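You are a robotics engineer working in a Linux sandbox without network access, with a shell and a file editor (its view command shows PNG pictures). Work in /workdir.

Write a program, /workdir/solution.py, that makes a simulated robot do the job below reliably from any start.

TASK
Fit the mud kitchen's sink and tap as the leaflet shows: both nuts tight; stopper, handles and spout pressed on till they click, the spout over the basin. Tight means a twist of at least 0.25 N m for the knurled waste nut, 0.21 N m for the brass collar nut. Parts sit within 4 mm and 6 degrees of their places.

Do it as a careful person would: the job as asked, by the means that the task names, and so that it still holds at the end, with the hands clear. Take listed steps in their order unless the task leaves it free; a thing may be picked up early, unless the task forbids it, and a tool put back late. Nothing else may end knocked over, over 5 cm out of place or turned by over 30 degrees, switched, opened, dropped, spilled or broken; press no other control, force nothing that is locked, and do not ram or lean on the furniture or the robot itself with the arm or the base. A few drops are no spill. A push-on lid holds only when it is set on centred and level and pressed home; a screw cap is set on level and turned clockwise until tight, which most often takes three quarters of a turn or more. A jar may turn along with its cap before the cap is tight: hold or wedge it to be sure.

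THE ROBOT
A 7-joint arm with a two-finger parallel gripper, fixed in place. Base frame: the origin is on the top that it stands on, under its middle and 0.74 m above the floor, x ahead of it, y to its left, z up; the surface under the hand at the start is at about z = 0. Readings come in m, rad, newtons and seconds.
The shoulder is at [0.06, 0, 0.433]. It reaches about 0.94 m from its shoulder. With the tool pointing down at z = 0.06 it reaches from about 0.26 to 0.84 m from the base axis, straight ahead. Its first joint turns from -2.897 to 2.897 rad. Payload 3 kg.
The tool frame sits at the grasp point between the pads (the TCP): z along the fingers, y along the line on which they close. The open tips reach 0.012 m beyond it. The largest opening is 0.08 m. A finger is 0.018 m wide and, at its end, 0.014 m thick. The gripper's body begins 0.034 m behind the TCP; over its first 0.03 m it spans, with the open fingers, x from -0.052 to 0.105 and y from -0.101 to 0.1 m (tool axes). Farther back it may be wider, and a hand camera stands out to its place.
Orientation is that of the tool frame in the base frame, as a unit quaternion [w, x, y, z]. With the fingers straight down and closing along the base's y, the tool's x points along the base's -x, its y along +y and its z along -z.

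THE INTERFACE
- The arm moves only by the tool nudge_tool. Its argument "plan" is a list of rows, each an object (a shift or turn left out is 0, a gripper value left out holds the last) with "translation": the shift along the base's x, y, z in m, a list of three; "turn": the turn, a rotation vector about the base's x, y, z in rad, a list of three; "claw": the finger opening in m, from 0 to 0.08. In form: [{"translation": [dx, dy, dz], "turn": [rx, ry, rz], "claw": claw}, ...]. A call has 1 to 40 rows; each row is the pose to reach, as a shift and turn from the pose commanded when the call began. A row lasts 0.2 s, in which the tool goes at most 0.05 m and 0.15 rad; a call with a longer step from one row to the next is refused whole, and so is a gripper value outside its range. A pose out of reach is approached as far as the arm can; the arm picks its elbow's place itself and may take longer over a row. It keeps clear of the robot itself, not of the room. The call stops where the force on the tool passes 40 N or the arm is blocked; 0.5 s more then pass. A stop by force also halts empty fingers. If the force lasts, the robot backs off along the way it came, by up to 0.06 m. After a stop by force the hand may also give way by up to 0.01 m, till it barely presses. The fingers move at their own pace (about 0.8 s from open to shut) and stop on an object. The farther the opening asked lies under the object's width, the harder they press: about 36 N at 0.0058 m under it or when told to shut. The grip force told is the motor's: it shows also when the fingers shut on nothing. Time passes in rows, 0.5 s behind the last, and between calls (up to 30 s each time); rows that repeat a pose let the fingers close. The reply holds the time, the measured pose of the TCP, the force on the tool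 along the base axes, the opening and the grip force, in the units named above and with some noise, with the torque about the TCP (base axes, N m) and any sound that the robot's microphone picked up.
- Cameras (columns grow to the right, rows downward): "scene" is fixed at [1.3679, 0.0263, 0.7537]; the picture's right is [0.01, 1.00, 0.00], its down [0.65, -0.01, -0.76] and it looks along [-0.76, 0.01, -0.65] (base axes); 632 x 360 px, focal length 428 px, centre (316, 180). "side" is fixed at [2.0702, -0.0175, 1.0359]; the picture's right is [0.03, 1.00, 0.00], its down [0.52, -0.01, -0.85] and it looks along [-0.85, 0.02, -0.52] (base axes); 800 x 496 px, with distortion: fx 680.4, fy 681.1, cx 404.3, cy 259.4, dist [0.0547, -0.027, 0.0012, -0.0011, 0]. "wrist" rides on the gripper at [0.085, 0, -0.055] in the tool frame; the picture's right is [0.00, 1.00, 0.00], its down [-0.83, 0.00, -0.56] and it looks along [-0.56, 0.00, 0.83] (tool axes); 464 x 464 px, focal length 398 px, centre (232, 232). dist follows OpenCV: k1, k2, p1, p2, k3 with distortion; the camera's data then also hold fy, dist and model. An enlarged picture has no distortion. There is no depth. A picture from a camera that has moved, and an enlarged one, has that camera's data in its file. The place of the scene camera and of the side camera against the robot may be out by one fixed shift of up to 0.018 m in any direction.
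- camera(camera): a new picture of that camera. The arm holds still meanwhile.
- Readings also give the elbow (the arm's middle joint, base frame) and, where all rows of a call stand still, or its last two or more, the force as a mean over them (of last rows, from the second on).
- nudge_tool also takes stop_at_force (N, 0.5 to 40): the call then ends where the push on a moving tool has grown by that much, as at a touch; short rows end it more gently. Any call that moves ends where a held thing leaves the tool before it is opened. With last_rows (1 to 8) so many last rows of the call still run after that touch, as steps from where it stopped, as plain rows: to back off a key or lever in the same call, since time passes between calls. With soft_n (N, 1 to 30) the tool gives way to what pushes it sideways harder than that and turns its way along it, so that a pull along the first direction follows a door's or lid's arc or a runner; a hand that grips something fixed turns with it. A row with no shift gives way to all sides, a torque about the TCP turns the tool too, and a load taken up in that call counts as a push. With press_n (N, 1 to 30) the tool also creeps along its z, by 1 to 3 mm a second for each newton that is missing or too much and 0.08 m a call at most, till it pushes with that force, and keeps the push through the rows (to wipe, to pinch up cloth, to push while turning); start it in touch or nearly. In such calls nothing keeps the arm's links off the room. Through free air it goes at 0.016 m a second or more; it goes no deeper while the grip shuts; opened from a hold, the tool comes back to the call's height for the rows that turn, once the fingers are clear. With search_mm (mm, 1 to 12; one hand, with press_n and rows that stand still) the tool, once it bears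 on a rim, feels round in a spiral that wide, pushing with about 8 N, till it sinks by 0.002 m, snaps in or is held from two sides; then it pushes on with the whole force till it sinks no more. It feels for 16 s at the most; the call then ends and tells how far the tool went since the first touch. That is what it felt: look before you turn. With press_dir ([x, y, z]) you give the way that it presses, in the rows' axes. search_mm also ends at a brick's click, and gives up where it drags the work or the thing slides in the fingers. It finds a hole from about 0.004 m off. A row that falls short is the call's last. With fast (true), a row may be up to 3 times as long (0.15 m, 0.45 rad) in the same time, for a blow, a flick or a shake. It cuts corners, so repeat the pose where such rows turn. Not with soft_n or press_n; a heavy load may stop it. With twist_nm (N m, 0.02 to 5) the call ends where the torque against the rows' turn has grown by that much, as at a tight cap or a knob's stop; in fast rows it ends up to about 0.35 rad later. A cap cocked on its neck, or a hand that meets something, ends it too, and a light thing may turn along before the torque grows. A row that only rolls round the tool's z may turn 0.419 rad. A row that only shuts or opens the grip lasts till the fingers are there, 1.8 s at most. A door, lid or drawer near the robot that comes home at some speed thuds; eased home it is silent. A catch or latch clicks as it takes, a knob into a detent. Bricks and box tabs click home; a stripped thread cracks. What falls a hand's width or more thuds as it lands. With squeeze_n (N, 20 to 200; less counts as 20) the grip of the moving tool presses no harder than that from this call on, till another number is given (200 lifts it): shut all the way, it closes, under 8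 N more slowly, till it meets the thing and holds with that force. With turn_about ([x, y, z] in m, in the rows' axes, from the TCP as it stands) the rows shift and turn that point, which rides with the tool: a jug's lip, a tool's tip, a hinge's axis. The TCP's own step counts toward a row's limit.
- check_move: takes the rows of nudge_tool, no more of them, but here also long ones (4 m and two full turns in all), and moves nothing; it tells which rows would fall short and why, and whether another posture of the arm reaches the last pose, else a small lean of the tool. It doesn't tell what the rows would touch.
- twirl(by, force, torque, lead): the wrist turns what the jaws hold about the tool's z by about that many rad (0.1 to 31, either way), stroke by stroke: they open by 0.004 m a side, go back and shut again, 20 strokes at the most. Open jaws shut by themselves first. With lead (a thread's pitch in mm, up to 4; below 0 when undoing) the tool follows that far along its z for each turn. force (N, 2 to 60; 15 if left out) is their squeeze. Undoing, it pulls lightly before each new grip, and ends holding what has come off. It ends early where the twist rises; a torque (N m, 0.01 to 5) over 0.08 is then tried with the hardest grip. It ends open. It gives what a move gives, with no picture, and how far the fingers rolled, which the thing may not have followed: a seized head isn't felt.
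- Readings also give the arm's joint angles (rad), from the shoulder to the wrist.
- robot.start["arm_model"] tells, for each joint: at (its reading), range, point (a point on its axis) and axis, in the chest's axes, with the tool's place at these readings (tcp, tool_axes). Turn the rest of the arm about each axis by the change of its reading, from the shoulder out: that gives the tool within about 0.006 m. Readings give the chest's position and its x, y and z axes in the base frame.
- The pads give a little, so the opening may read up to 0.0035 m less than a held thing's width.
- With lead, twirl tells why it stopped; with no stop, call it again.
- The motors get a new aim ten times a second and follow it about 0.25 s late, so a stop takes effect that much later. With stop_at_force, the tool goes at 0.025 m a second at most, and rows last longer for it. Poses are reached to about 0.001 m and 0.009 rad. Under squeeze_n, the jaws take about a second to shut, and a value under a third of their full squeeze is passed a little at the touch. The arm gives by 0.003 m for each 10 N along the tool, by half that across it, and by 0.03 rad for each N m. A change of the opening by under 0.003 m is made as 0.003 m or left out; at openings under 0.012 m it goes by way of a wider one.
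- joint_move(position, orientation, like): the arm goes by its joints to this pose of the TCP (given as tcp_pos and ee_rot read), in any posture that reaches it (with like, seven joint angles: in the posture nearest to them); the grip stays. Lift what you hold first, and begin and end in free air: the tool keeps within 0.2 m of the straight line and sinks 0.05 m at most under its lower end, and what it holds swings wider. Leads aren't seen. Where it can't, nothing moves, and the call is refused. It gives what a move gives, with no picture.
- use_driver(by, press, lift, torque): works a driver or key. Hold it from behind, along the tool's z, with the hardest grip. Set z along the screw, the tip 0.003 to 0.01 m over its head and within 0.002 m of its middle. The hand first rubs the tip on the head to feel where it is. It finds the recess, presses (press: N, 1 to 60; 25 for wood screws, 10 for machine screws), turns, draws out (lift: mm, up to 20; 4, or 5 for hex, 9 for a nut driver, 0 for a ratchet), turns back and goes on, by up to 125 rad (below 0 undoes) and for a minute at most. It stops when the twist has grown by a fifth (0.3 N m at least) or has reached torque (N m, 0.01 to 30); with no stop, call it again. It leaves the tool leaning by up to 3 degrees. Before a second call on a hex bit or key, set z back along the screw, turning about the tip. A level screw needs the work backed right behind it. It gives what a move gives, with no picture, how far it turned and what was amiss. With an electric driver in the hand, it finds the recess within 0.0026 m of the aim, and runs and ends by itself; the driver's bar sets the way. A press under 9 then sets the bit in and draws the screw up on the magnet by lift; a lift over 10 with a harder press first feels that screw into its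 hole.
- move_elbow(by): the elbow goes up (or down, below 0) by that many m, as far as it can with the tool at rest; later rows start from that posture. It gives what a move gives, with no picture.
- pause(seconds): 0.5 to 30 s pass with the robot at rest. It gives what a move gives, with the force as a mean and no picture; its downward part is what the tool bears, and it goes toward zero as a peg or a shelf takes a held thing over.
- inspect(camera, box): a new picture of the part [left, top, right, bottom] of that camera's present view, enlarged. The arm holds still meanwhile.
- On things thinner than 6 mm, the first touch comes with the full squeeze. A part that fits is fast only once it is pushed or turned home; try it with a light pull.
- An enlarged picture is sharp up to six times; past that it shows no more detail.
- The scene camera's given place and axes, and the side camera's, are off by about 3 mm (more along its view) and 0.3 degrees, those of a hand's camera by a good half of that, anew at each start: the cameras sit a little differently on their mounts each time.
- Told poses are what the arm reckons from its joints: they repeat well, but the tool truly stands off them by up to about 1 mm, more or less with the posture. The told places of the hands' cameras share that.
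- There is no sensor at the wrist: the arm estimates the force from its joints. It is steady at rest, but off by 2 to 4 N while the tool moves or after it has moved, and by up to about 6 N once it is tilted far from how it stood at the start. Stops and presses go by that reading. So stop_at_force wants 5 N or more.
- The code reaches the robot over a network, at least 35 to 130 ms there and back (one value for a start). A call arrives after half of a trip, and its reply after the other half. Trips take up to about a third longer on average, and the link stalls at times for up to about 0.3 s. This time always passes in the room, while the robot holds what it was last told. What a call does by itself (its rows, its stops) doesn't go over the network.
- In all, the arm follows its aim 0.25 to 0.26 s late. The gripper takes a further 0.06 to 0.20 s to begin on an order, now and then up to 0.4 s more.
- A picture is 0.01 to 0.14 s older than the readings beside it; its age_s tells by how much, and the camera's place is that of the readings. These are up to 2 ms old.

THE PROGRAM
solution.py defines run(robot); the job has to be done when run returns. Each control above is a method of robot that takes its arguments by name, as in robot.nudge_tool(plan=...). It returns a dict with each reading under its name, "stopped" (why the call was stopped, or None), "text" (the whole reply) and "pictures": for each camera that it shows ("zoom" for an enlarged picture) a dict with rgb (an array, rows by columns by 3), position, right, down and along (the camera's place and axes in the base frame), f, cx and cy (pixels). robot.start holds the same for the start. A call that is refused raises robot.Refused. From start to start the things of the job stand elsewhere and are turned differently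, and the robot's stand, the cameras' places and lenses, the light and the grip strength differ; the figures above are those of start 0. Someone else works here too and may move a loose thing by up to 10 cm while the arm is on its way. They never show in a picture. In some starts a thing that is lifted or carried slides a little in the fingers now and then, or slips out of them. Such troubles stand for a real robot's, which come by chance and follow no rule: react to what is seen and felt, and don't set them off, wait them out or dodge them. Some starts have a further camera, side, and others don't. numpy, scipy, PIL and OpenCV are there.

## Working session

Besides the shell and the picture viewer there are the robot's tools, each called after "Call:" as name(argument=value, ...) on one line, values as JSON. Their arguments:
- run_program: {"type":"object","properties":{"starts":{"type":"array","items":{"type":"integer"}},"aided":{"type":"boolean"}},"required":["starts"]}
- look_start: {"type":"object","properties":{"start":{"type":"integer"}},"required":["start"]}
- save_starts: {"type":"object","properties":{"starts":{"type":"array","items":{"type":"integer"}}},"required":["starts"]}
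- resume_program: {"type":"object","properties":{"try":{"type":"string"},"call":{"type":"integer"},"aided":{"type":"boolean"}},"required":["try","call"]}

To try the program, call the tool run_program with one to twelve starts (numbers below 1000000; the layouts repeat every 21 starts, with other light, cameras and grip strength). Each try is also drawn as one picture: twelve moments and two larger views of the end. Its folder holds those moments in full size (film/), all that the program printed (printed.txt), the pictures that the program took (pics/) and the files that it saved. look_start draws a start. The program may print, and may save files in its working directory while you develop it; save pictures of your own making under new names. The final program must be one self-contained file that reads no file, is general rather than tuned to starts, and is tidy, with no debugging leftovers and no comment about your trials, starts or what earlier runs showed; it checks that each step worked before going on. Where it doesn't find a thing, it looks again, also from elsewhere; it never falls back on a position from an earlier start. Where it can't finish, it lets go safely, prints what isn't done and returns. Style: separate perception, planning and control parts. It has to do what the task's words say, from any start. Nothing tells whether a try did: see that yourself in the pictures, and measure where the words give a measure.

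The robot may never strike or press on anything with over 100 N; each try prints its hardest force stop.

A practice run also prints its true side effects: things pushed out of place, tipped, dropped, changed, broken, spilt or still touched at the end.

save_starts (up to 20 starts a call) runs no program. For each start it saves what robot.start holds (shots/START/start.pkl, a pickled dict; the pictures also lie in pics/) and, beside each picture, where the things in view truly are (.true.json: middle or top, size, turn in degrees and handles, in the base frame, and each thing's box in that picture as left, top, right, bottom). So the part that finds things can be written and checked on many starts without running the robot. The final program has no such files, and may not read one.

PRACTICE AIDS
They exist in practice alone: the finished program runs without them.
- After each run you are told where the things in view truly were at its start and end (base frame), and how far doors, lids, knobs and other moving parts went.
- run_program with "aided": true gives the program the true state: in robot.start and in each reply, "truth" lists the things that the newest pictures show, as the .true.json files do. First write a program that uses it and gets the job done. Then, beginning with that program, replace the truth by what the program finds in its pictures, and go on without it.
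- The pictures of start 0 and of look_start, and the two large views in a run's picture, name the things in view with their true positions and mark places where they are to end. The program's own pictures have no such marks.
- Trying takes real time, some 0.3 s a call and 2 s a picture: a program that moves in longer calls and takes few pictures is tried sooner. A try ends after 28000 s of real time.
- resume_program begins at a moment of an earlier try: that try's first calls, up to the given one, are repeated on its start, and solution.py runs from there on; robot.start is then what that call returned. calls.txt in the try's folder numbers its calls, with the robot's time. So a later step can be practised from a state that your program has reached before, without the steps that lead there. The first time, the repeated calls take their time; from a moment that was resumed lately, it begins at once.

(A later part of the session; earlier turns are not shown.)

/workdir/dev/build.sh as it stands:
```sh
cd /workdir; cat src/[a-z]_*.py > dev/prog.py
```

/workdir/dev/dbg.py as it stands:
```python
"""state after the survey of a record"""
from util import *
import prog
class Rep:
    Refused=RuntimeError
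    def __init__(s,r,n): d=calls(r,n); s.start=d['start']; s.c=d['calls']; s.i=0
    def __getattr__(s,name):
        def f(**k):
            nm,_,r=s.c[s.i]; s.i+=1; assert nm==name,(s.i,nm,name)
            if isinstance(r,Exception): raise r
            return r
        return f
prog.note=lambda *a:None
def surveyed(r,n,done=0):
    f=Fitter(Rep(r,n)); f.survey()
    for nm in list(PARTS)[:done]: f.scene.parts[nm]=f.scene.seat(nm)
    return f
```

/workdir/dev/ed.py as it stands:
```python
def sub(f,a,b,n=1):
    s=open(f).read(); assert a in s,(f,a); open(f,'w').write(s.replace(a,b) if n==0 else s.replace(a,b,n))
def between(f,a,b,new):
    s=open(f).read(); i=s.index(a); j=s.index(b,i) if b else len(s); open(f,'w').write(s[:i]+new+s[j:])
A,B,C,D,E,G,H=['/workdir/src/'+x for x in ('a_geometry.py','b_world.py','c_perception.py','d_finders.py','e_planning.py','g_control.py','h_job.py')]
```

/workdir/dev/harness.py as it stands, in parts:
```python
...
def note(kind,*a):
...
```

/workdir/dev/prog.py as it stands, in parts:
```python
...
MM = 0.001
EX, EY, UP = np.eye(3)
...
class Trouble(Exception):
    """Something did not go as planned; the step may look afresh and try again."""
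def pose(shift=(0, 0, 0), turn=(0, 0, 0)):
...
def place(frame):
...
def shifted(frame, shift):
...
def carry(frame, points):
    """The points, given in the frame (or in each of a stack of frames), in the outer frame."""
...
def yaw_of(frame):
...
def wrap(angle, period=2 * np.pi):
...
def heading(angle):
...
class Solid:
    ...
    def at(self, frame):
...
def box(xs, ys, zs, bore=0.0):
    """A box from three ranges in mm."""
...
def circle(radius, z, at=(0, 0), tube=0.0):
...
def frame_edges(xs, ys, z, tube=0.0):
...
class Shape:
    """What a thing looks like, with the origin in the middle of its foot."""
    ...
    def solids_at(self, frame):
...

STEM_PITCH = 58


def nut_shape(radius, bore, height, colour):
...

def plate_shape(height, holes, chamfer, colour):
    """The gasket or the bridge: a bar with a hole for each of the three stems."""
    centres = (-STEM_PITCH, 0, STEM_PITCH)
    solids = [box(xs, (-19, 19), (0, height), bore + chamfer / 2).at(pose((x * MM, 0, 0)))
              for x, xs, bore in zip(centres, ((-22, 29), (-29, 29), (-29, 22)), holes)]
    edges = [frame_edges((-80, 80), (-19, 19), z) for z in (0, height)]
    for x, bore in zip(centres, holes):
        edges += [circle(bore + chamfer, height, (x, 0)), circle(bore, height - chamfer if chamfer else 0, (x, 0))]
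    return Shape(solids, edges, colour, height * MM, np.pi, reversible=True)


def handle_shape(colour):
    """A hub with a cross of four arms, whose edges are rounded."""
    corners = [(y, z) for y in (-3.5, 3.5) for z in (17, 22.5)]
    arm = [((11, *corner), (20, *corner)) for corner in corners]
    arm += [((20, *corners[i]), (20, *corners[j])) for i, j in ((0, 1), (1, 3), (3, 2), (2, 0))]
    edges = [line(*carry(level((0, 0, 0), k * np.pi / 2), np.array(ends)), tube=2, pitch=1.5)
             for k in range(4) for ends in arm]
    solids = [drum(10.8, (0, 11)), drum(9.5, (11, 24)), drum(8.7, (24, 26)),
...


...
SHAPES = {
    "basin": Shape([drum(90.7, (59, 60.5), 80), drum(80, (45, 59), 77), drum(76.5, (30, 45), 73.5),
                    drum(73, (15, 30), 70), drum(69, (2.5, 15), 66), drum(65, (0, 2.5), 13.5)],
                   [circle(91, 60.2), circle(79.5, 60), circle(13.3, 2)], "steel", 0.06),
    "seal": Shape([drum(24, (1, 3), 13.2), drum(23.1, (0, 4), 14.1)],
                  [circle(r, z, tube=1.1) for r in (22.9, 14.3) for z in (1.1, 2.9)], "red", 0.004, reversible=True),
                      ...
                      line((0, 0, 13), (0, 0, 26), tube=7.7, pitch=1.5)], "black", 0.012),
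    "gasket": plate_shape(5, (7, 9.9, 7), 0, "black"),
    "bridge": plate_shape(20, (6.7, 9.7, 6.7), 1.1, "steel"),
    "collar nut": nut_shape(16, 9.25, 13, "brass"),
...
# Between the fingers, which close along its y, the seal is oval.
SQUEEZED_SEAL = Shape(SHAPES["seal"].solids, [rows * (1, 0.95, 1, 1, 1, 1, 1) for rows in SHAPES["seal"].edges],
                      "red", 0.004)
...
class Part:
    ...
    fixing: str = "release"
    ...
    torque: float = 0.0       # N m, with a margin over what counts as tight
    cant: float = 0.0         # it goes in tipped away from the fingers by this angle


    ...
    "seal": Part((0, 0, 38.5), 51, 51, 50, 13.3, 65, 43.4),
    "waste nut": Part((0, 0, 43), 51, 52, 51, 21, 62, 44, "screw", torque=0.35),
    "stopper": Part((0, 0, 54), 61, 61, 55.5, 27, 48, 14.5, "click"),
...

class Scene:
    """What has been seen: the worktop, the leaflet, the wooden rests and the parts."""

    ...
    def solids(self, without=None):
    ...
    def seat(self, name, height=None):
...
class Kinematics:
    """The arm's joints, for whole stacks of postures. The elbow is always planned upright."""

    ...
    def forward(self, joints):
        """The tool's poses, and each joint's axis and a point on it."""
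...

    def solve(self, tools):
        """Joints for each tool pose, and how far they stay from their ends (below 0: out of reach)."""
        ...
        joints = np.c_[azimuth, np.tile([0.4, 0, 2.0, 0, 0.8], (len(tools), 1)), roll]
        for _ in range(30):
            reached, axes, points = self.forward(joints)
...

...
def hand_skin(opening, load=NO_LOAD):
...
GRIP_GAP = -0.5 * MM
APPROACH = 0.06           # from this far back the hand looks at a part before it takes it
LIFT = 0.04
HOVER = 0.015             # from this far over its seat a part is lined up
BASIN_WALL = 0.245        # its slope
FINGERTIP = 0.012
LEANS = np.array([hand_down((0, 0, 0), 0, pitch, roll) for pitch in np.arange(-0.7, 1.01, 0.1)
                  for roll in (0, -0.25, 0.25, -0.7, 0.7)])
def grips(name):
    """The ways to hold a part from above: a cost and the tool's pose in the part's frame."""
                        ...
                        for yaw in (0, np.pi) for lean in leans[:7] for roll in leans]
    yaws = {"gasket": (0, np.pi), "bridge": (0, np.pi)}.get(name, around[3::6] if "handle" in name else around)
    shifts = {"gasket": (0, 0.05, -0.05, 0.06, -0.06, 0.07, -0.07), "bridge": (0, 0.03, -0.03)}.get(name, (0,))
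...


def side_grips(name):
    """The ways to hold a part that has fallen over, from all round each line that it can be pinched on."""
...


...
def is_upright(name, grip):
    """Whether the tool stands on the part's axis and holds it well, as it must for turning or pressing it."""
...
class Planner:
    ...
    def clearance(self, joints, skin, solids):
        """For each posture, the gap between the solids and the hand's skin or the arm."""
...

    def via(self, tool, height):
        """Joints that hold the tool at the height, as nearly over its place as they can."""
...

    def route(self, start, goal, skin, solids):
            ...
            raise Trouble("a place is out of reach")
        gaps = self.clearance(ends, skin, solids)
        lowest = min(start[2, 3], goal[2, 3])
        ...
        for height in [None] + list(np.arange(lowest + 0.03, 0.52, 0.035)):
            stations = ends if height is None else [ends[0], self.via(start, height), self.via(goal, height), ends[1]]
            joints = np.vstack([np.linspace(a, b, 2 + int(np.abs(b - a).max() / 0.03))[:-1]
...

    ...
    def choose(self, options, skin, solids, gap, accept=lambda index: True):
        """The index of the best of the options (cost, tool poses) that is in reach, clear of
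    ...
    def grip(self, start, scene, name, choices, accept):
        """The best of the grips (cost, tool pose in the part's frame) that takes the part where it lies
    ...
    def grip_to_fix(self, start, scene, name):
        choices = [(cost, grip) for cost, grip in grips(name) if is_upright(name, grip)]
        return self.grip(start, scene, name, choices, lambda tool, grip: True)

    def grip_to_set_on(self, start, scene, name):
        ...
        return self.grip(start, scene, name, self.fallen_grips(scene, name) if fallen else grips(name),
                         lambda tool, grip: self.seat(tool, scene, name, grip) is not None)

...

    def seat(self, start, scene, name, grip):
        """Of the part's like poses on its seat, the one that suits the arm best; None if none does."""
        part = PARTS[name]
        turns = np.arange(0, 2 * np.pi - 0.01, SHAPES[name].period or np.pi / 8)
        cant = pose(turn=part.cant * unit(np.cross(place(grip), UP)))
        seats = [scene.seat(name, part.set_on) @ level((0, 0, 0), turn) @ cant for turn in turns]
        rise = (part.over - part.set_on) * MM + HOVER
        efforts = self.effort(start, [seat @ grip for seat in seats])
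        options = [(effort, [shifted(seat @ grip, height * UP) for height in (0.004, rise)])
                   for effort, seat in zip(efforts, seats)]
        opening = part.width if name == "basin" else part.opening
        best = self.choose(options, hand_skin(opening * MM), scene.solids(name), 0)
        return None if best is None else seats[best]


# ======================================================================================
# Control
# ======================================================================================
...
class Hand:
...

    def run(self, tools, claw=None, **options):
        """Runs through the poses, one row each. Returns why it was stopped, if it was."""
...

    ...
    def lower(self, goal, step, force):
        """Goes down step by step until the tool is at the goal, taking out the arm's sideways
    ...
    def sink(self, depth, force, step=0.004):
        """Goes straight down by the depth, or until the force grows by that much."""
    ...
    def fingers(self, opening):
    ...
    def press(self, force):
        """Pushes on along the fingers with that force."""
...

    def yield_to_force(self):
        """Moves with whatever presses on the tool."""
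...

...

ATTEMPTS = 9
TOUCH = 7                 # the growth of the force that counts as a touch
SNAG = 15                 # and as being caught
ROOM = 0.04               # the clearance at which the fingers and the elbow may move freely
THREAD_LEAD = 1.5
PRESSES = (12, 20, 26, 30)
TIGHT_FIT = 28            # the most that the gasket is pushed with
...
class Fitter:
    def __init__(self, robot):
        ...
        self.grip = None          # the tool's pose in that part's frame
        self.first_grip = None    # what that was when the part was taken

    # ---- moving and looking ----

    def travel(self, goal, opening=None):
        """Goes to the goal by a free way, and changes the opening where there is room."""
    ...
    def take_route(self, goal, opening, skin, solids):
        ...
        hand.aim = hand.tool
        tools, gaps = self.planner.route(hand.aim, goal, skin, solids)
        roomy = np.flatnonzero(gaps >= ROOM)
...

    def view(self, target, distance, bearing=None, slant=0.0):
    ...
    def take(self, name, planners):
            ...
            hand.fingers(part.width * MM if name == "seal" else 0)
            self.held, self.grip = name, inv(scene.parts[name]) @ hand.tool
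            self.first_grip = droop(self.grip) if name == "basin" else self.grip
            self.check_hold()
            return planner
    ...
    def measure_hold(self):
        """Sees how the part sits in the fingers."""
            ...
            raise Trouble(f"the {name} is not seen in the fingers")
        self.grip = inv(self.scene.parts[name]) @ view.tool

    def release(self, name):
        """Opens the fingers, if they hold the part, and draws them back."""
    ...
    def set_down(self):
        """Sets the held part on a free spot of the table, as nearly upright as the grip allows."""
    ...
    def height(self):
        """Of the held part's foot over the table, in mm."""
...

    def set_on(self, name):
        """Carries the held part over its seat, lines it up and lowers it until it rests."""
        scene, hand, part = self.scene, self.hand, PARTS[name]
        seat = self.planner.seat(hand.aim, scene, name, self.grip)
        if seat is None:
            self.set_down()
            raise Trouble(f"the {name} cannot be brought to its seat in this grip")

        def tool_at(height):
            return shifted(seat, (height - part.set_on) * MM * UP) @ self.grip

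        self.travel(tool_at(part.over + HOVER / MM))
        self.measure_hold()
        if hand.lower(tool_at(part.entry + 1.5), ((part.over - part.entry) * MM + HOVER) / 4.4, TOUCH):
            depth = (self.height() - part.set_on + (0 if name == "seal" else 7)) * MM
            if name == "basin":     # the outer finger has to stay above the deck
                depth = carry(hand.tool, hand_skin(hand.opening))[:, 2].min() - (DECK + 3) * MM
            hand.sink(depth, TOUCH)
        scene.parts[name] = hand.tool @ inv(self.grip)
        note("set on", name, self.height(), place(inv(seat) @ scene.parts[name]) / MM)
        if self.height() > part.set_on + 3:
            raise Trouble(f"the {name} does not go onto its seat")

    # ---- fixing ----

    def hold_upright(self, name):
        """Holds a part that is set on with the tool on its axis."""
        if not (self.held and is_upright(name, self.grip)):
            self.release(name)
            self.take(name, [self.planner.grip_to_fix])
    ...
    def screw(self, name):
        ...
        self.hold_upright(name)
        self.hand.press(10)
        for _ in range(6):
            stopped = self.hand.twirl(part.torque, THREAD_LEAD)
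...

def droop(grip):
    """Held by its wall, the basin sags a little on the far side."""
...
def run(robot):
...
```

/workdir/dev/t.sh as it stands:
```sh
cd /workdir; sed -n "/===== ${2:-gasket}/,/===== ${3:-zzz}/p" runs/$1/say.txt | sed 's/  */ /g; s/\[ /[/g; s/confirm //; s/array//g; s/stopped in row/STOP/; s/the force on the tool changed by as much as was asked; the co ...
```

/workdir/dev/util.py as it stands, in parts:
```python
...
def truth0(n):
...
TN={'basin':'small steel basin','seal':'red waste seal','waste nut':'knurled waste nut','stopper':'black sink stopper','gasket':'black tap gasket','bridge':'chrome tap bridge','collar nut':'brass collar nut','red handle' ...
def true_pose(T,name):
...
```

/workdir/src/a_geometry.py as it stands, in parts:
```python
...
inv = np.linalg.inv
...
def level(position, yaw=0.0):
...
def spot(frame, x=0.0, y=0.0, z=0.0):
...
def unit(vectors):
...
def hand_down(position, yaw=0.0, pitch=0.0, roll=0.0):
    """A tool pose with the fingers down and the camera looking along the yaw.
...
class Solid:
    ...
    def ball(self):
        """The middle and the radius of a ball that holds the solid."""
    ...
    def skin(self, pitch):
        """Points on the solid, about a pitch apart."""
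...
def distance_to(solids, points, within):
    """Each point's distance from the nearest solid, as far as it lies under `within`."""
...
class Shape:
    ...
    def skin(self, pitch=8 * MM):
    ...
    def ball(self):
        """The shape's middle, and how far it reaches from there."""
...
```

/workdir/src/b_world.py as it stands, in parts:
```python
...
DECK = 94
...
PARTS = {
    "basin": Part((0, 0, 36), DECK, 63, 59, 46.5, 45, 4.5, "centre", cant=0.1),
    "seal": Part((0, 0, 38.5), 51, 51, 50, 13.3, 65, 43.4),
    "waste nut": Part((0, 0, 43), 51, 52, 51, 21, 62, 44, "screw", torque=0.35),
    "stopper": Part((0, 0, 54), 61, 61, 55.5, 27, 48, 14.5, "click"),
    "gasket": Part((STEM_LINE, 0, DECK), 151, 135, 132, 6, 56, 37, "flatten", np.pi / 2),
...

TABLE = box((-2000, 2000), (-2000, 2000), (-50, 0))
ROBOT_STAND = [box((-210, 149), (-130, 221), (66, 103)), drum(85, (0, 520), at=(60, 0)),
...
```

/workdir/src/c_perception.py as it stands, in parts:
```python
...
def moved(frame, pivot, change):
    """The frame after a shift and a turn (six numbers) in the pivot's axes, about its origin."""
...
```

```bash
cd /workdir/dev; python - <<'E'
from ed import *
between(B,'def plate_shape','def handle_shape','''def plate_solids(zs, bores, inset=0.0):
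    """The gasket or the bridge: a bar with a hole for each of the three stems."""
    spans = ((inset - 22, 29), (-29, 29), (-29, 22 - inset))
    return [box(xs, (inset - 19, 19 - inset), zs, bore + inset).at(pose((x * MM, 0, 0)))
            for x, xs, bore in zip(HOLES, spans, bores)]


def gasket_shape():
    """Of its rounded edges only the outline shows."""
    bores, heights = (7, 9.9, 7), (1.1, 3.9)
    edges = [frame_edges((-78.9, 78.9), (-17.9, 17.9), z, tube=1.1) for z in heights]
    edges += [circle(bore + 1.1, z, (x, 0), tube=1.1) for x, bore in zip(HOLES, bores) for z in heights]
    return Shape(plate_solids(heights, bores) + plate_solids((0, 5), bores, 0.9), edges, "black", 0.005, np.pi, True)


def bridge_shape():
    """Its holes are chamfered."""
    bores = (6.7, 9.7, 6.7)
    edges = [frame_edges((-80, 80), (-19, 19), z) for z in (0, 20)]
    edges += [circle(r, z, (x, 0)) for x, bore in zip(HOLES, bores) for r, z in ((bore + 1.1, 20), (bore, 18.9))]
    return Shape(plate_solids((0, 20), np.add(bores, 0.55)), edges, "steel", 0.02, np.pi, True)


''')
sub(B,'STEM_PITCH = 58\n','STEM_PITCH = 58\nHOLES = (-STEM_PITCH, 0, STEM_PITCH)\n')
sub(B,'plate_shape(5, (7, 9.9, 7), 0, "black")','gasket_shape()')
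sub(B,'plate_shape(20, (6.7, 9.7, 6.7), 1.1, "steel")','bridge_shape()')
sub(B,"rows * (1, 0.95, 1","rows * (1, 0.94, 1")
sub(B,'''    cant: float = 0.0 ''','''    preload: float = 10.0     # the push that brings a nut down to its thread
    cant: float = 0.0 ''')
sub(B,'"screw", torque=0.35)','"screw", torque=0.35, preload=26)')
# kinematics
between(E,'    def solve(self, tools):','        for _ in range(30):','''    def solve(self, tools, seed=None):
        """Joints for each tool pose, and how far they stay from their ends (below 0: out of reach).

        They are the ones nearest to the seed, or else the ones with the elbow upright."""
        tools = np.asarray(tools)
        azimuth = self.azimuth(place(tools) - 0.21 * tools[:, :3, 2])
        middle = self.limits[6].mean() if seed is None else seed[6]
        roll = middle + wrap(azimuth - np.arctan2(-tools[:, 0, 1], tools[:, 1, 1]) - middle)
        joints = np.c_[azimuth, np.tile([0.4, 0, 2.0, 0, 0.8], (len(tools), 1)), roll]
        if seed is not None:
            joints[:] = seed
''')
sub(E,'''"""The arm's joints, for whole stacks of postures. The elbow is always planned upright."""''','''"""The arm's joints, for whole stacks of postures."""''')
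between(E,'    def via(self','        gaps = self.clearance(ends','''    def via(self, end, height):
        """Joints that hold the tool at the height, as nearly over its place at the end's joints as they can."""
        tool = self.arm.forward(end[None])[0][0]
        outward = heading(self.arm.azimuth(place(tool)))
        rise = max(0, height - tool[2, 3]) * UP
        shifts = np.arange(-0.24, 0.25, 0.02)
        joints, slack = self.arm.solve([shifted(tool, rise + shift * outward) for shift in shifts], end)
        return joints[np.argmax(np.minimum(slack, 0.3) - 0.7 * np.abs(shifts))]

    def route(self, start, posture, goal, skin, solids):
        """Tool poses from start to goal, with their clearances, over the lowest way that is free."""
        last, slack = self.arm.solve([goal])
        if slack[0] < 0:
            raise Trouble("a place is out of reach")
        ends = np.vstack([self.arm.solve([start], posture)[0], last])
''')
sub(E,'''            stations = ends if height is None else [ends[0], self.via(start, height), self.via(goal, height), ends[1]]''','''            stations = ends if height is None else [ends[0], *(self.via(end, height) for end in ends), ends[1]]''')
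sub(H,'self.planner.route(hand.aim, goal, skin, solids)','self.planner.route(hand.aim, hand.joints, goal, skin, solids)')
E
grep -n "route(\|\.via(" *.py | grep -v prog.py | head; sh build.sh; cat > q19.py <<'E'
from dbg import *
f=surveyed(47,17,4); sc,pl=f.scene,f.planner
for k,v in sc.parts.items(): print(k,np.round(place(v)*1e3),round(np.degrees(yaw_of(v))))
name='gasket'; frame=sc.parts[name]; skin=hand_skin(0.056)
rows=[]
for cost,g in grips(name):
    tool=frame@g
    if carry(tool,skin)[:,2].min()<=GRIP_GAP: continue
    tools=[tool,tool@pose(-APPROACH*UP),shifted(tool,LIFT*UP)]
    j,s=pl.arm.solve(tools)
    c={k:pl.clearance(j,skin,v).min() for k,v in {'spout':SHAPES['spout'].solids_at(sc.parts['spout']),'board':sc.others['board'],'worktop':sc.others['worktop'],'stand':[]}.items()}
    rows.append((min(min(c.values()),s.min()-0.06),np.round(place(g)*1e3),round(float(np.arctan2(g[0,2],-g[2,2])),2),round(yaw_of(g),1),np.round(s.min(),2),{k:round(v*1e3,1) for k,v in c.items()},pl.seat(tool,sc,name,g) is not None))
for r in sorted(rows,key=lambda r:-r[0])[:14]: print(*r[1:])
E
python q19.py; cd ..; sh dev/t.sh 047_start17 gasket | head -40
```

```text
e2.py:5:        h.follow(*pl.route(h.aim,g,hand_skin(0.08),solids))
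basin [501. 284.  36.] 90
seal [501. 284.  38.] 90
waste nut [501. 284.  43.] 90
stopper [501. 284.  54.] 90
gasket [303.  69.  20.] 167
bridge [212. 212.   0.] 153
collar nut [249. 409.   0.] 0
red handle [230. 316.   0.] 69
blue handle [ 47. 322.   0.] 53
spout [194.  41.  10.] -13
[60.  0. 13.] 0.6 3.1 0.22 {'spout': np.float64(-4.2), 'board': np.float64(0.5), 'worktop': np.float64(8.0), 'stand': np.float64(72.0)} False
[60.  0. 13.] 0.6 -0.0 0.22 {'spout': np.float64(-4.2), 'board': np.float64(7.5), 'worktop': np.float64(9.0), 'stand': np.float64(44.1)} True
[70.  0. 16.] 0.8 -0.0 0.3 {'spout': np.float64(-4.4), 'board': np.float64(11.0), 'worktop': np.float64(0.7), 'stand': np.float64(61.7)} False
[50.  0. 13.] 0.6 -0.0 0.24 {'spout': np.float64(-4.5), 'board': np.float64(7.5), 'worktop': np.float64(1.1), 'stand': np.float64(51.0)} True
[50.  0. 13.] 0.6 3.1 0.24 {'spout': np.float64(-4.5), 'board': np.float64(0.5), 'worktop': np.float64(1.1), 'stand': np.float64(80.0)} False
[60.  0. 16.] 0.6 -0.0 0.21 {'spout': np.float64(-4.7), 'board': np.float64(11.0), 'worktop': np.float64(11.0), 'stand': np.float64(46.7)} True
[60.  0. 16.] 0.6 3.1 0.21 {'spout': np.float64(-4.7), 'board': np.float64(4.0), 'worktop': np.float64(11.0), 'stand': np.float64(72.0)} False
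[50.  0. 12.] -0.4 3.1 0.07 {'spout': np.float64(-4.8), 'board': np.float64(1.0), 'worktop': np.float64(1.0), 'stand': np.float64(1.0)} True
[50.  0. 16.] 0.6 -0.0 0.23 {'spout': np.float64(-4.8), 'board': np.float64(11.0), 'worktop': np.float64(4.6), 'stand': np.float64(53.4)} True
[50.  0. 16.] 0.6 3.1 0.23 {'spout': np.float64(-4.8), 'board': np.float64(4.0), 'worktop': np.float64(4.6), 'stand': np.float64(80.0)} True
[60.  0. 16.] 0.8 -0.0 0.32 {'spout': np.float64(-4.3), 'board': np.float64(11.0), 'worktop': np.float64(-4.9), 'stand': np.float64(69.0)} True
[60.  0.  9.] 0.4 -0.0 0.16 {'spout': np.float64(-4.9), 'board': np.float64(4.0), 'worktop': np.float64(17.6), 'stand': np.float64(17.6)} True
[60.  0.  9.] 0.6 -0.0 0.22 {'spout': np.float64(-5.0), 'board': np.float64(4.0), 'worktop': np.float64(7.1), 'stand': np.float64(41.5)} True
[60.  0.  9.] 0.6 3.1 0.22 {'spout': np.float64(-5.0), 'board': np.float64(-3.0), 'worktop': np.float64(4.5), 'stand': np.float64(72.0)} False
===== gasket
# the gasket cannot be gripped where it lies; trying again
 171 9 {'saf': 28} t401 [475.1 272.2 214.2] F [1.5, 0.1, -1.2] w 0.08 
 172 13 t404 [330.9 39.6 360. ] F [1.1, 0.0, -0.8] w 0.08 
* 174 search spout 0.84 (([279.3, 51.5, 0. ]), -13)
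 175 23 t416 [351.6 106. 270.4] F [1.4, -0.7, 0.3] w 0.08 
 176 21 t420 [320.5 220.9 196.5] F [1.3, -0.2, -1.1] w 0.08 
 177 1 t421 [317.4 226.6 193. ] F [1.2, -0.1, -0.8] w 0.08 
 180 24 t428 [329.7 125.7 228.1] F [1.0, -0.9, 0.2] w 0.08 
 181 16 t432 [314.4 77.3 250.5] F [1.3, 0.6, 0.1] w 0.08 
 184 23 t439 [403.1 22.8 220.2] F [1.0, 0.0, -1.3] w 0.08 
 185 joint 0 t441 [403.4 22.3 220.3] F [1.8, 0.0, -0.6] w 0.08 
* 187 stray gasket 0.92 mid [303.7 67.7 22.2] tilt 1 
# the gasket cannot be gripped where it lies; trying again
 188 8 {'saf': 28} t462 [403.3 22.4 260.7] F [1.2, -0.7, -1.3] w 0.08 
 189 15 t465 [320.5 104.6 359.1] F [1.4, -1.3, 0.0] w 0.08 
 190 joint 0 t467 [320.4 105.1 360. ] F [1.3, -1.0, 0.2] w 0.08 
* 192 search spout 0.81 (([278.6, 51.6, 0. ]), -13)
 193 26 t479 [331. 198.9 231.4] F [1.0, 0.1, 0.1] w 0.08 
 194 9 t482 [320.2 223.5 193.1] F [1.4, -1.6, -0.3] w 0.08 
 197 24 t489 [331.9 122.3 228.1] F [0.3, -1.3, -0.2] w 0.08 
 198 16 t493 [316. 74.8 250.4] F [0.4, 0.5, 1.4] w 0.08 
 199 joint 0 t494 [315.9 75. 251.3] F [0.4, -0.4, 0.9] w 0.08 
 202 23 t501 [404.4 19.1 218.9] F [-0.7, -0.3, 0.1] w 0.08 
 203 joint 0 t503 [404.4 19. 219.8] F [0.1, -0.1, -0.4] w 0.08 
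* 205 stray gasket 0.92 mid [303.5 67.6 22.1] tilt 179 
# the gasket cannot be gripped where it lies; trying again
 206 8 {'saf': 28} t529 [403.8 19.1 260.2] F [0.6, 0.7, -0.8] w 0.08 
 207 15 t533 [320.4 104.8 359.7] F [1.3, -0.7, 0.0] w 0.08 
 208 joint 0 t535 [319.8 104.8 360.5] F [1.1, -1.0, 0.2] w 0.08 
* 210 search spout 0.82 (([278.7, 51.4, 0. ]), -13)
 211 26 t547 [330.9 199.6 231.7] F [1.3, 0.5, 0.8] w 0.08 
 212 9 t549 [320.3 224.7 192.5] F [1.5, -0.9, 0.4] w 0.08 
 215 23 t557 [331.8 126. 226.7] F [1.4, -0.1, 0.7] w 0.08 
 216 16 t560 [315. 76. 250.7] F [2.4, -0.2, 0.1] w 0.08 
 219 23 t568 [403.9 19.6 220.5] F [0.8, 0.9, -0.5] w 0.08 
 220 joint 0 t569 [404.9 20. 219.9] F [0.6, -0.2, 1.0] w 0.08 
* 222 stray gasket 0.92 mid [303.2 67.9 21.8] tilt 1 
# the gasket cannot be gripped where it lies; trying again
 223 8 {'saf': 28} t594 [404.3 20. 260.1] F [-0.6, -0.8, -1.0] w 0.08 
```

Call:
look_start(start=17)

```text
clock: 0.0
tcp_pos: [0.4563, -0.125, 0.3833]
ee_rot: [0.0, 0.0, 1.0, -0.001]
wrist_force: [0.0, 0.0, 0.0]
moment: [0.0, 0.0, 0.0]
gripper_width: 0.08
grasp_force: 0.0
joint angles: [-0.176, -0.342, -0.127, 2.564, -0.056, 0.916, -0.262]
elbow: [0.03, -0.005, 0.7579]
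chest position: [0.0001, 0.0, 0.4333]
chest axes: [[1.0, 0.0, 0.0], [0.0, 1.0, 0.0], [0.0, 0.0, 1.0]]
pictures: runs/050_start17/pics/000_scene.png, runs/050_start17/pics/000_wrist.png, runs/050_start17/pics/000_side.png
```

View /workdir/runs/050_start17/pics/000_side.png

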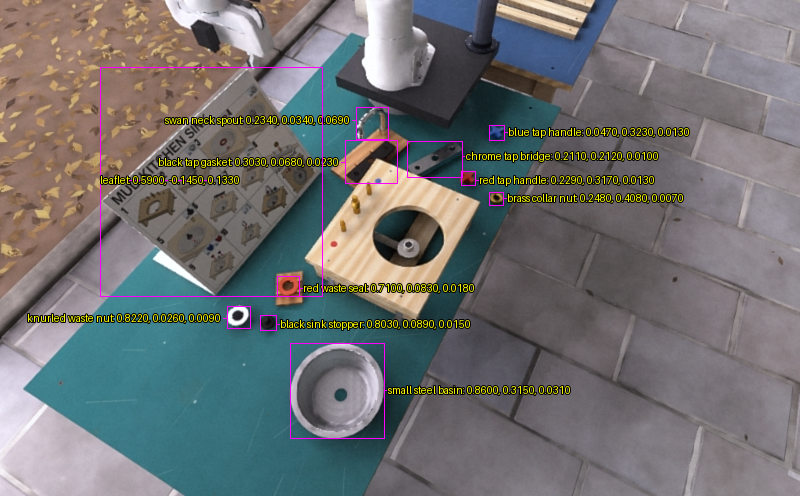

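```bash
cd /workdir/dev; python - <<'E'
from util import *
for n in range(20):
    T=truth0(n); g=T[TN['gasket']]; s=true_pose(T,'spout'); w=[t for k,t in T.items() if 'worktop' in k or 'kitchen' in k]
    G=level(g['centre'],np.radians(g['yaw'])); 
    print(n,'gasket',g['centre'],g['yaw'],'spout yaw %.0f'%np.degrees(yaw_of(s)),'g in spout',np.round(place(inv(s)@G)*1e3),'r %.2f'%np.hypot(g['centre'][0]-.06,g['centre'][1]),[(x['centre'],x['yaw']) for x in w][:1])
E
cat q13.py
```

```text
0 gasket [0.225, 0.234, 0.023] 144.0 spout yaw -36 g in spout [100.  48.  13.] r 0.29 []
1 gasket [0.291, -0.041, 0.023] 70.0 spout yaw -110 g in spout [100.  48.  13.] r 0.23 []
2 gasket [0.31, -0.025, 0.023] 89.0 spout yaw -91 g in spout [101.  48.  13.] r 0.25 []
3 gasket [0.302, 0.146, 0.023] 140.0 spout yaw -40 g in spout [99. 49. 13.] r 0.28 []
4 gasket [0.294, -0.072, 0.023] 87.0 spout yaw -93 g in spout [100.  48.  13.] r 0.24 []
5 gasket [0.276, 0.191, 0.023] 137.0 spout yaw -43 g in spout [99. 49. 13.] r 0.29 []
6 gasket [0.292, -0.055, 0.023] 82.0 spout yaw -98 g in spout [99. 49. 13.] r 0.24 []
7 gasket [0.271, 0.175, 0.023] 134.0 spout yaw -46 g in spout [99. 49. 13.] r 0.27 []
8 gasket [0.097, 0.321, 0.023] -179.0 spout yaw 1 g in spout [99. 49. 13.] r 0.32 []
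9 gasket [0.3, -0.027, 0.023] 74.0 spout yaw -106 g in spout [100.  49.  13.] r 0.24 []
10 gasket [0.23, 0.203, 0.023] -141.0 spout yaw 39 g in spout [99. 49. 13.] r 0.26 []
11 gasket [0.138, 0.319, 0.023] -178.0 spout yaw 2 g in spout [99. 49. 13.] r 0.33 []
12 gasket [0.096, 0.305, 0.023] 176.0 spout yaw -4 g in spout [99. 49. 13.] r 0.31 []
13 gasket [0.158, 0.32, 0.023] 172.0 spout yaw -8 g in spout [100.  49.  13.] r 0.33 []
14 gasket [0.099, 0.305, 0.023] 179.0 spout yaw -1 g in spout [100.  49.  13.] r 0.31 []
15 gasket [0.297, 0.131, 0.023] 143.0 spout yaw -36 g in spout [100.  48.  13.] r 0.27 []
16 gasket [0.321, -0.051, 0.023] 95.0 spout yaw -85 g in spout [99. 49. 13.] r 0.27 []
17 gasket [0.303, 0.068, 0.023] 167.0 spout yaw -12 g in spout [101.  48.  13.] r 0.25 []
18 gasket [0.278, -0.048, 0.023] 61.0 spout yaw -119 g in spout [99. 49. 13.] r 0.22 []
19 gasket [0.309, -0.066, 0.023] 100.0 spout yaw -80 g in spout [100.  49.  13.] r 0.26 []
from dbg import *
import time,sys
rg=np.random.default_rng(1); tot={}
for run,n in ((43,12),(42,8),(42,10),(43,1),(41,3),(41,7)):
    f=surveyed(run,n,4); sc=f.scene; P0=dict(sc.parts); B0=sc.others['board']; c=place(P0['gasket'])*(1,1,0); line=[]
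    for k in range(int(sys.argv[1])):
        for _ in range(100):
            D=np.eye(4) if k==0 else level(c+np.r_[rg.uniform(-.02,.02,2),0],rg.uniform(-.25,.25))@pose(-c)
            sc.parts=dict(P0); sc.parts['gasket']=D@P0['gasket']; sc.parts['spout']=D@P0['spout']; sc.others['board']=[s.at(D) for s in B0]
            pts=np.vstack([carry(sc.parts['spout'],SHAPES['spout'].skin())]+[s.skin(.01) for s in sc.others['board']])
            oth=[s for nm,fr in sc.parts.items() if nm not in('gasket','spout') for s in SHAPES[nm].solids_at(fr)]+sc.others['worktop']+sc.others['leaflet']+ROBOT_STAND
            if k==0 or distance_to(oth,pts,.02).min()>0.008: break
        g=f.planner.grip_to_set_on(f.hand.aim,sc,'gasket')
        s='G none' if g is None else 'G %3.0f/%2.0f l%.1f r%.2f q5 %4.1f'%(g[0,3]*1e3,g[2,3]*1e3,tilt_of(g),abs(g[2,1]),f.planner.arm.solve([sc.parts['gasket']@g])[0][0][4])
        for nm in list(PARTS)[4:9]: sc.parts[nm]=sc.seat(nm)
        g=f.planner.grip_to_set_on(f.hand.aim,sc,'spout')
        s+=' S none' if g is None else ' S %2.0f t%.1f q5 %4.1f'%(g[0,3]*1e3,tilt_of(g),f.planner.arm.solve([sc.parts['spout']@g])[0][0][4])
        line.append(s)
    print(n,' | '.join(line),flush=True)
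```

```bash
cd /workdir/dev; cat plan_all.py | head -50; grep -B3 -A0 "no longer where" /workdir/runs/04[0-37]_start*/say.txt | grep -v nudge | cut -c15-170 | grep -v "^$" | head -40; python - <<'E'
from util import *
T=truth0(17)
for k,t in T.items(): print(k,{a:b for a,b in t.items() if a not in('name','box')})
E
```

```text
from dbg import *
import time
def truth_scene(n):
    T=truth0(n); sc=Scene(); del sc.others['unexplored']
    st=pickle.load(open(f'/workdir/shots/{n}/start.pkl','rb'))
    return T,sc,st
if __name__=='__main__':
    for n in range(20):
        T=truth0(n); print(n,[k for k in list(TN.values())+['leaflet','ribbed seal rest','tap parts board'] if k not in T],end=' ')
    print(); print(truth0(1).get('leaflet')); print(json.load(open('/workdir/shots/1/pics/000_scene.true.json')).keys())
043_start12/say.txt-* 272 confirm bridge sup 0.30 col 0.25 [101.8 393.9   0. ] d [ 6.6 -5.6  0. ] r [ 0.     0.    -0.038]
043_start12/say.txt:# the bridge is no longer where it was; trying again
small steel basin {'centre': [0.86, 0.315, 0.031], 'size': [0.182, 0.182, 0.061], 'yaw': 179.0, 'tilt': 0, 'foot_top_z': [0.0, 0.061]}
red waste seal {'centre': [0.71, 0.083, 0.018], 'size': [0.048, 0.048, 0.004], 'yaw': -145.0, 'tilt': 0, 'foot_top_z': [0.016, 0.02]}
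black tap gasket {'centre': [0.303, 0.068, 0.023], 'size': [0.16, 0.038, 0.005], 'yaw': 167.0, 'tilt': 0, 'foot_top_z': [0.02, 0.025]}
chrome tap bridge {'centre': [0.211, 0.212, 0.01], 'size': [0.16, 0.038, 0.02], 'yaw': 153.0, 'tilt': 0, 'foot_top_z': [0.0, 0.02]}
knurled waste nut {'centre': [0.822, 0.026, 0.009], 'size': [0.046, 0.046, 0.018], 'yaw': 163.0, 'tilt': 0, 'foot_top_z': [0.0, 0.018]}
black sink stopper {'centre': [0.803, 0.089, 0.015], 'size': [0.034, 0.034, 0.029], 'yaw': -173.0, 'tilt': 0, 'foot_top_z': [0.0, 0.029]}
brass collar nut {'centre': [0.248, 0.408, 0.007], 'size': [0.032, 0.032, 0.013], 'yaw': 155.0, 'tilt': 0, 'foot_top_z': [0.0, 0.013]}
red tap handle {'centre': [0.229, 0.317, 0.013], 'size': [0.044, 0.044, 0.026], 'yaw': 159.0, 'tilt': 0, 'foot_top_z': [0.0, 0.026]}
blue tap handle {'centre': [0.047, 0.323, 0.013], 'size': [0.044, 0.044, 0.026], 'yaw': -128.0, 'tilt': 0, 'foot_top_z': [0.0, 0.026]}
swan neck spout {'centre': [0.234, 0.034, 0.069], 'size': [0.024, 0.107, 0.116], 'yaw': 78.0, 'tilt': 2, 'foot_top_z': [0.01, 0.128]}
leaflet {'centre': [0.59, -0.145, 0.133], 'size': [0.42, 0.193, 0.265], 'yaw': 178.0, 'tilt': 0, 'foot_top_z': [0.0, 0.265]}
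```

```bash
cd /workdir/dev; python - <<'E'
from ed import *
between(E,'''    yaws = {"gasket": (0, np.pi)''','def side_grips','''    yaws = (0, np.pi) if name in PLATES else around[3::6] if "handle" in name else around
    skews = (0, 0.2, -0.2) if name in PLATES else (0,)
    shifts = {"gasket": (0, 0.01, -0.01, 0.05, -0.05, 0.06, -0.06, 0.07, -0.07), "bridge": (0, 0.03, -0.03)}
    highest = SHAPES[name].skin()[:, 2].max() + FINGERTIP - 3.5 * MM
    rises = [0] + [rise for rise in (0.0035, 0.007) if height + rise <= highest]
    return [(3 * abs(lean) + 10 * abs(shift) + 300 * rise + 15 * abs(skew),
             hand_down((shift, 0, height + rise + FINGERTIP * (np.cos(lean) - 1) + 0.0095 * abs(np.sin(lean))),
                       yaw + skew, lean))
            for yaw, skew, shift, lean, rise in itertools.product(yaws, skews, shifts.get(name, (0,)), leans, rises)]


def settled(name, grip):
    """The grip once the part has been lifted: the basin sags, and a plate turns square to the fingers."""
    if name == "basin":
        return grip @ pose(turn=(np.sign(place(grip) @ grip[:3, 1]) * BASIN_SAG, 0, 0))
    if name in PLATES and abs(grip[1, 1]) > 0.9:
        return moved(grip, pose(place(grip)), (0, 0, 0, 0, 0, np.arctan(grip[0, 1] / grip[1, 1])))
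    return grip


''')
sub(E,'''FINGERTIP = 0.012
''','''BASIN_SAG = 0.087
FINGERTIP = 0.012
''')
sub(B,'''TABLE = box(''','''PLATES = ("gasket", "bridge")

TABLE = box(''')
sub(E,'lambda tool, grip: self.seat(tool, scene, name, grip) is not None)','lambda tool, grip: self.seat(tool, scene, name, settled(name, grip)) is not None)')
sub(E,'''choices = [(cost, grip) for cost, grip in grips(name) if is_upright(name, grip)]''','''choices = [(cost, grip) for cost, grip in grips(name)
                   if is_upright(name, grip) and np.allclose(grip, settled(name, grip))]''')
between(E,'    def seat(self, start',None,'''    def seat(self, start, scene, name, grip):
        """Of the part's like poses on its seat, the one that suits the arm best; None if none does."""
        turns = np.arange(0, 2 * np.pi - 0.01, SHAPES[name].period or np.pi / 8)
        cant = pose(turn=PARTS[name].cant * unit(np.cross(place(grip), UP)))
        seats = [scene.seat(name, PARTS[name].set_on) @ level((0, 0, 0), turn) @ cant for turn in turns]
        return self.best_seat(start, scene, name, grip, seats, 0)

    def best_seat(self, start, scene, name, grip, seats, gap):
        part = PARTS[name]
        rise = (part.over - part.set_on) * MM + HOVER
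        efforts = self.effort(start, [seat @ grip for seat in seats])
        options = [(effort, [shifted(seat @ grip, height * UP) for height in (0.004, rise)])
                   for effort, seat in zip(efforts, seats)]
        opening = part.width if name == "basin" else part.opening
        best = self.choose(options, hand_skin(opening * MM), scene.solids(name), gap)
        return None if best is None else seats[best]
''')
# job
between(H,'def droop','def run(','')
sub(H,'''            self.held, self.grip = name, inv(scene.parts[name]) @ hand.tool
            self.first_grip = droop(self.grip) if name == "basin" else self.grip
''','''            self.held, self.tries = name, 0
            self.grip = self.first_grip = settled(name, inv(scene.parts[name]) @ hand.tool)
''')
sub(H,'''        self.first_grip = None    # what that was when the part was taken
''','''        self.first_grip = None    # what that was when the part was taken
        self.tries = 0            # how often the part has been brought to its seat in this grip
''')
sub(H,'''        self.grip = inv(self.scene.parts[name]) @ view.tool

''','''        self.scene.parts[name] = without_depth_error(SHAPES[name], self.scene.parts[name], self.first_grip, view)
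        self.grip = inv(self.scene.parts[name]) @ view.tool

''')
sub(D,'''class Scene:''','''def without_depth_error(shape, frame, first_grip, view):
    """A held part's pose, moved along the line of sight to about plumb under where it was gripped.

    One picture tells the distance badly, and a part that slides in the fingers goes downwards."""
    ahead = unit(np.cross(view.tool[:3, 1], UP))
    sight = unit(spot(frame, *shape.ball[0]) - place(view.camera))
    slide = (place(frame @ first_grip) - place(view.tool)) @ ahead
    return shifted(frame, -sight * slide * (sight @ ahead) / ((sight @ ahead) ** 2 + 0.25 ** 2))


class Scene:''')
between(H,'    def set_on(self','    # ---- fixing','''    def set_on(self, name):
        """Carries the held part over its seat, lines it up and lowers it until it rests."""
        scene, hand, part = self.scene, self.hand, PARTS[name]
        seat = self.planner.seat(hand.aim, scene, name, self.grip) if self.tries < TRIES_PER_GRIP else None
        if seat is None:
            self.set_down()
            raise Trouble(f"the {name} cannot be brought to its seat in this grip")
        self.tries += 1

        def tool_at(height):
            return shifted(seat, (height - part.set_on) * MM * UP) @ self.grip

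        self.travel(tool_at(part.over + HOVER / MM))
        self.measure_hold()
        if self.planner.best_seat(hand.aim, scene, name, self.grip, [seat], -2 * MM) is None:
            raise Trouble(f"the {name} has moved in the fingers")
        if hand.lower(tool_at(part.entry + 1.5), ((part.over - part.entry) * MM + HOVER) / 4.4, TOUCH):
            depth = (self.height() - part.set_on + (0 if name == "seal" else 7)) * MM
            if name == "basin":     # the outer finger has to stay above the deck
                depth = carry(hand.tool, hand_skin(hand.opening))[:, 2].min() - (DECK + 3) * MM
            hand.sink(depth, TOUCH)
        if self.height() > part.set_on + 3 and name != "seal" and is_upright(name, self.grip):
            hand.feel_in(FEELING_PUSH, FEELING_WIDTH)
        scene.parts[name] = hand.tool @ inv(self.grip)
        note("set on", name, self.height(), place(inv(seat) @ scene.parts[name]) / MM)
        if self.height() > part.set_on + 3:
            raise Trouble(f"the {name} does not go onto its seat")

''')
sub(H,'''ATTEMPTS = 9
''','''ATTEMPTS = 10
TRIES_PER_GRIP = 2
''')
sub(H,'''THREAD_LEAD = 1.5
''','''FEELING_PUSH = 10         # with which a part that has missed its seat feels for it
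FEELING_WIDTH = 3         # mm
THREAD_LEAD = 1.5
''')
sub(H,'''        self.hand.press(10)
''','''        for force in sorted({part.preload, THREAD_PUSH}, reverse=True):
            self.hand.press(force)
''')
sub(H,'''THREAD_LEAD = 1.5
''','''THREAD_LEAD = 1.5         # mm
THREAD_PUSH = 10
''')
sub(G,'''    def yield_to_force''','''    def feel_in(self, force, width):
        """Bears on a rim and feels round, within that many mm, for the place where the part sinks."""
        self.run([self.aim] * 4, press_n=force, search_mm=width)
        self.aim = self.tool

    def yield_to_force''')
E
sh build.sh; grep -n "search_mm" /workdir/runs/*/say.txt | head -5 | cut -c1-330; python - <<'E'
from dbg import *
import time
f=surveyed(47,17,4); sc,pl=f.scene,f.planner
t=time.time(); g=pl.grip_to_set_on(f.hand.aim,sc,'gasket'); print(g, time.time()-t)
print(settled('gasket',g))
E
```

```text
/workdir/runs/049_start12/say.txt:15:   9 nudge 8 {'press_n': 15, 'search_mm': 2} t216 [450.1 433.6  67.5] F [0.4, 1.1, 1.2] w 0.044 q3 0.10 q5 -0.19 the tool went since the first touch: [0.0, 0.0, -0.0002] stopped in row 8: it sank and bears again, or is held from two sides; the commanded pose is now the measured one
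None 11.151665210723877Traceback (most recent call last):
  File "<stdin>", line 5, in <module>
  File "/workdir/dev/prog.py", line 1106, in settled
    if name in PLATES and abs(grip[1, 1]) > 0.9:
                              ~~~~^^^^^^
TypeError: 'NoneType' object is not subscriptable
```

```bash
cd /workdir/dev; cat > q19.py <<'E'
from dbg import *
f=surveyed(47,17,4); sc,pl=f.scene,f.planner
name='gasket'; frame=sc.parts[name]; skin=hand_skin(0.056)
rows=[]
sp=SHAPES['spout'].solids_at(sc.parts['spout'])
for sh in np.arange(-0.07,0.071,0.005):
  for sk in (0,.15,-.15,.25,-.25,.35,-.35):
    for yaw in (0,np.pi):
      for lean in (0,.2,-.2,.4,-.4,.6,-.6):
        tool=frame@hand_down((sh,0,0.013+0.0095*abs(np.sin(lean))+FINGERTIP*(np.cos(lean)-1)),yaw+sk,lean)
        tools=np.array([tool,tool@pose(-APPROACH*UP),shifted(tool,LIFT*UP)])
        pts=carry(tools,skin)
        c={k:distance_to(v,pts,0.03).min() for k,v in {'spout':sp,'worktop':sc.others['worktop']}.items()}
        rows.append((min(c.values()),round(sh*1e3),sk,round(yaw,1),lean,{k:round(float(v*1e3),1) for k,v in c.items()},tools))
for r in sorted(rows,key=lambda r:-r[0])[:20]:
    j,s=pl.arm.solve(r[-1]); print(*r[1:-1],s.round(2),(pl.clearance(j,skin,[x for x in sc.solids(name) if x is not TABLE])*1e3).round(1))
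E
python q19.py
```

```text
-10 0.35 0 0 {'spout': 10.5, 'worktop': 11.3} [0.12 0.02 0.06] [ 1.  21.3 10.7]
-15 0.35 0 0 {'spout': 10.5, 'worktop': 10.0} [0.14 0.03 0.07] [ 1.  19.3 10.8]
-5 0.35 0 -0.2 {'spout': 14.5, 'worktop': 8.1} [ 0.2   0.14 -1.  ] [ 3.5 15.8 11.4]
-10 0.25 0 0 {'spout': 7.7, 'worktop': 10.3} [0.12 0.02 0.06] [ 1.  17.2  9.8]
0 0.35 0 -0.2 {'spout': 9.7, 'worktop': 7.5} [0.19 0.13 0.14] [ 6.3 20.2 10.3]
-25 0.35 0 0.2 {'spout': 7.4, 'worktop': 7.5} [-0.2  -0.09 -0.11] [1.  8.9 7.4]
-5 0.35 0 0 {'spout': 7.3, 'worktop': 10.2} [0.11 0.01 0.05] [ 1.4 16.6  9.5]
-20 0.35 0 0.2 {'spout': 7.3, 'worktop': 12.2} [-0.21 -0.11 -0.12] [1.9 8.8 7.3]
-15 0.25 0 0 {'spout': 12.6, 'worktop': 5.5} [0.14 0.03 0.07] [ 1.  15.  14.1]
0 0.25 0 -0.2 {'spout': 5.4, 'worktop': 8.4} [ 0.19  0.15 -1.  ] [ 5.4 16.6  4.2]
-20 0.35 0 0 {'spout': 10.5, 'worktop': 5.1} [0.15 0.04 0.08] [ 1.  14.5 11.1]
-20 0.25 0 0.2 {'spout': 5.1, 'worktop': 7.9} [-0.21 -0.1  -0.12] [ 2.4 10.7  8.3]
5 0.35 0 -0.2 {'spout': 5.0, 'worktop': 6.4} [0.18 0.13 0.11] [ 4.8 17.5  6.1]
-15 0.35 0 0.2 {'spout': 4.6, 'worktop': 17.1} [-0.23 -0.12 -0.14] [2.9 8.7 7.2]
-30 0.35 0 0.2 {'spout': 7.6, 'worktop': 3.6} [-0.18 -0.08 -0.09] [1.  9.  4.6]
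-5 0.25 0 -0.2 {'spout': 10.1, 'worktop': 3.5} [ 0.2   0.15 -1.  ] [ 3.5 12.1  7.9]
-10 0.35 0 -0.2 {'spout': 15.4, 'worktop': 3.2} [ 0.21  0.15 -1.  ] [ 1.  11.3 12.7]
-25 0.25 0 0.2 {'spout': 9.8, 'worktop': 3.1} [-0.19 -0.08 -0.1 ] [ 1.4 13.8  4.7]
-5 0.25 0 0 {'spout': 2.9, 'worktop': 15.2} [0.11 0.01 0.05] [ 2.9 12.4  5.1]
5 0.35 0 -0.4 {'spout': 3.7, 'worktop': 2.7} [0.29 0.25 0.21] [2.7 3.8 3.7]
```

```bash
cd /workdir/dev; cat > q20.py <<'E'
from dbg import *
f=surveyed(47,17,4); sc,pl=f.scene,f.planner
name='gasket'; frame=sc.parts[name]; skin=hand_skin(0.056)
print(pl.arm.limits.T)
for sh,sk,lean in ((0,.25,-.2),(0,.35,-.2),(-.01,.3,0),(-.005,.3,-.1)):
    tool=frame@hand_down((sh,0,0.013+0.0095*abs(np.sin(lean))+FINGERTIP*(np.cos(lean)-1)),sk,lean)
    tools=np.array([tool,tool@pose(-APPROACH*UP),shifted(tool,LIFT*UP)])
    j,s=pl.arm.solve(tools); print(sh,sk,lean); print(np.c_[j,s])
for nm in list(PARTS)[4:9]: sc.parts[nm]=sc.seat(nm)
g=f.planner.grip_to_set_on(f.hand.aim,sc,'spout'); print(g)
if g is not None: print(pl.arm.solve([sc.parts['spout']@g]))
E
python q20.py
```

```text
[[-2.86 -1.73 -2.86  0.1  -2.86 -0.58 -3.65]
 [ 2.86  1.73  2.86  3.04  2.86  3.12  2.08]]
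0 0.25 -0.2
[[ 0.17  0.61  0.    2.85 -0.24 -0.12 -2.76  0.19]
 [ 0.41  0.34  0.    2.89  0.66  0.12 -3.42  0.15]
 [ 0.05  0.45  0.    2.89 -0.65 -0.01 -2.47 -1.  ]]
0 0.35 -0.2
[[ 0.21  0.61  0.    2.85 -0.15 -0.12 -2.91  0.19]
 [ 0.39  0.34  0.    2.9   0.5   0.11 -3.38  0.13]
 [ 0.1   0.43  0.    2.9  -0.55  0.01 -2.62  0.14]]
-0.01 0.3 0
[[ 0.26  0.7   0.    2.89  0.   -0.45 -2.96  0.12]
 [ 0.26  0.4   0.    3.02 -0.   -0.28 -2.96  0.02]
 [ 0.26  0.51  0.    2.98 -0.   -0.34 -2.96  0.06]]
-0.005 0.3 -0.1
[[ 0.23  0.65  0.    2.88 -0.06 -0.28 -2.93  0.16]
 [ 0.2   0.35  0.    2.98 -0.14 -0.09 -2.87  0.06]
 [ 0.22  0.46  0.    2.96 -0.09 -0.17 -2.91  0.08]]
[[-0.83  0.   -0.56  0.05]
 [ 0.32  0.83 -0.47  0.  ]
 [ 0.47 -0.56 -0.68  0.11]
 [ 0.    0.    0.    1.  ]]
(array([[ 0.26,  0.35,  0.  ,  2.76, -0.18,  0.87,  0.85]]), array([0.28]))
```

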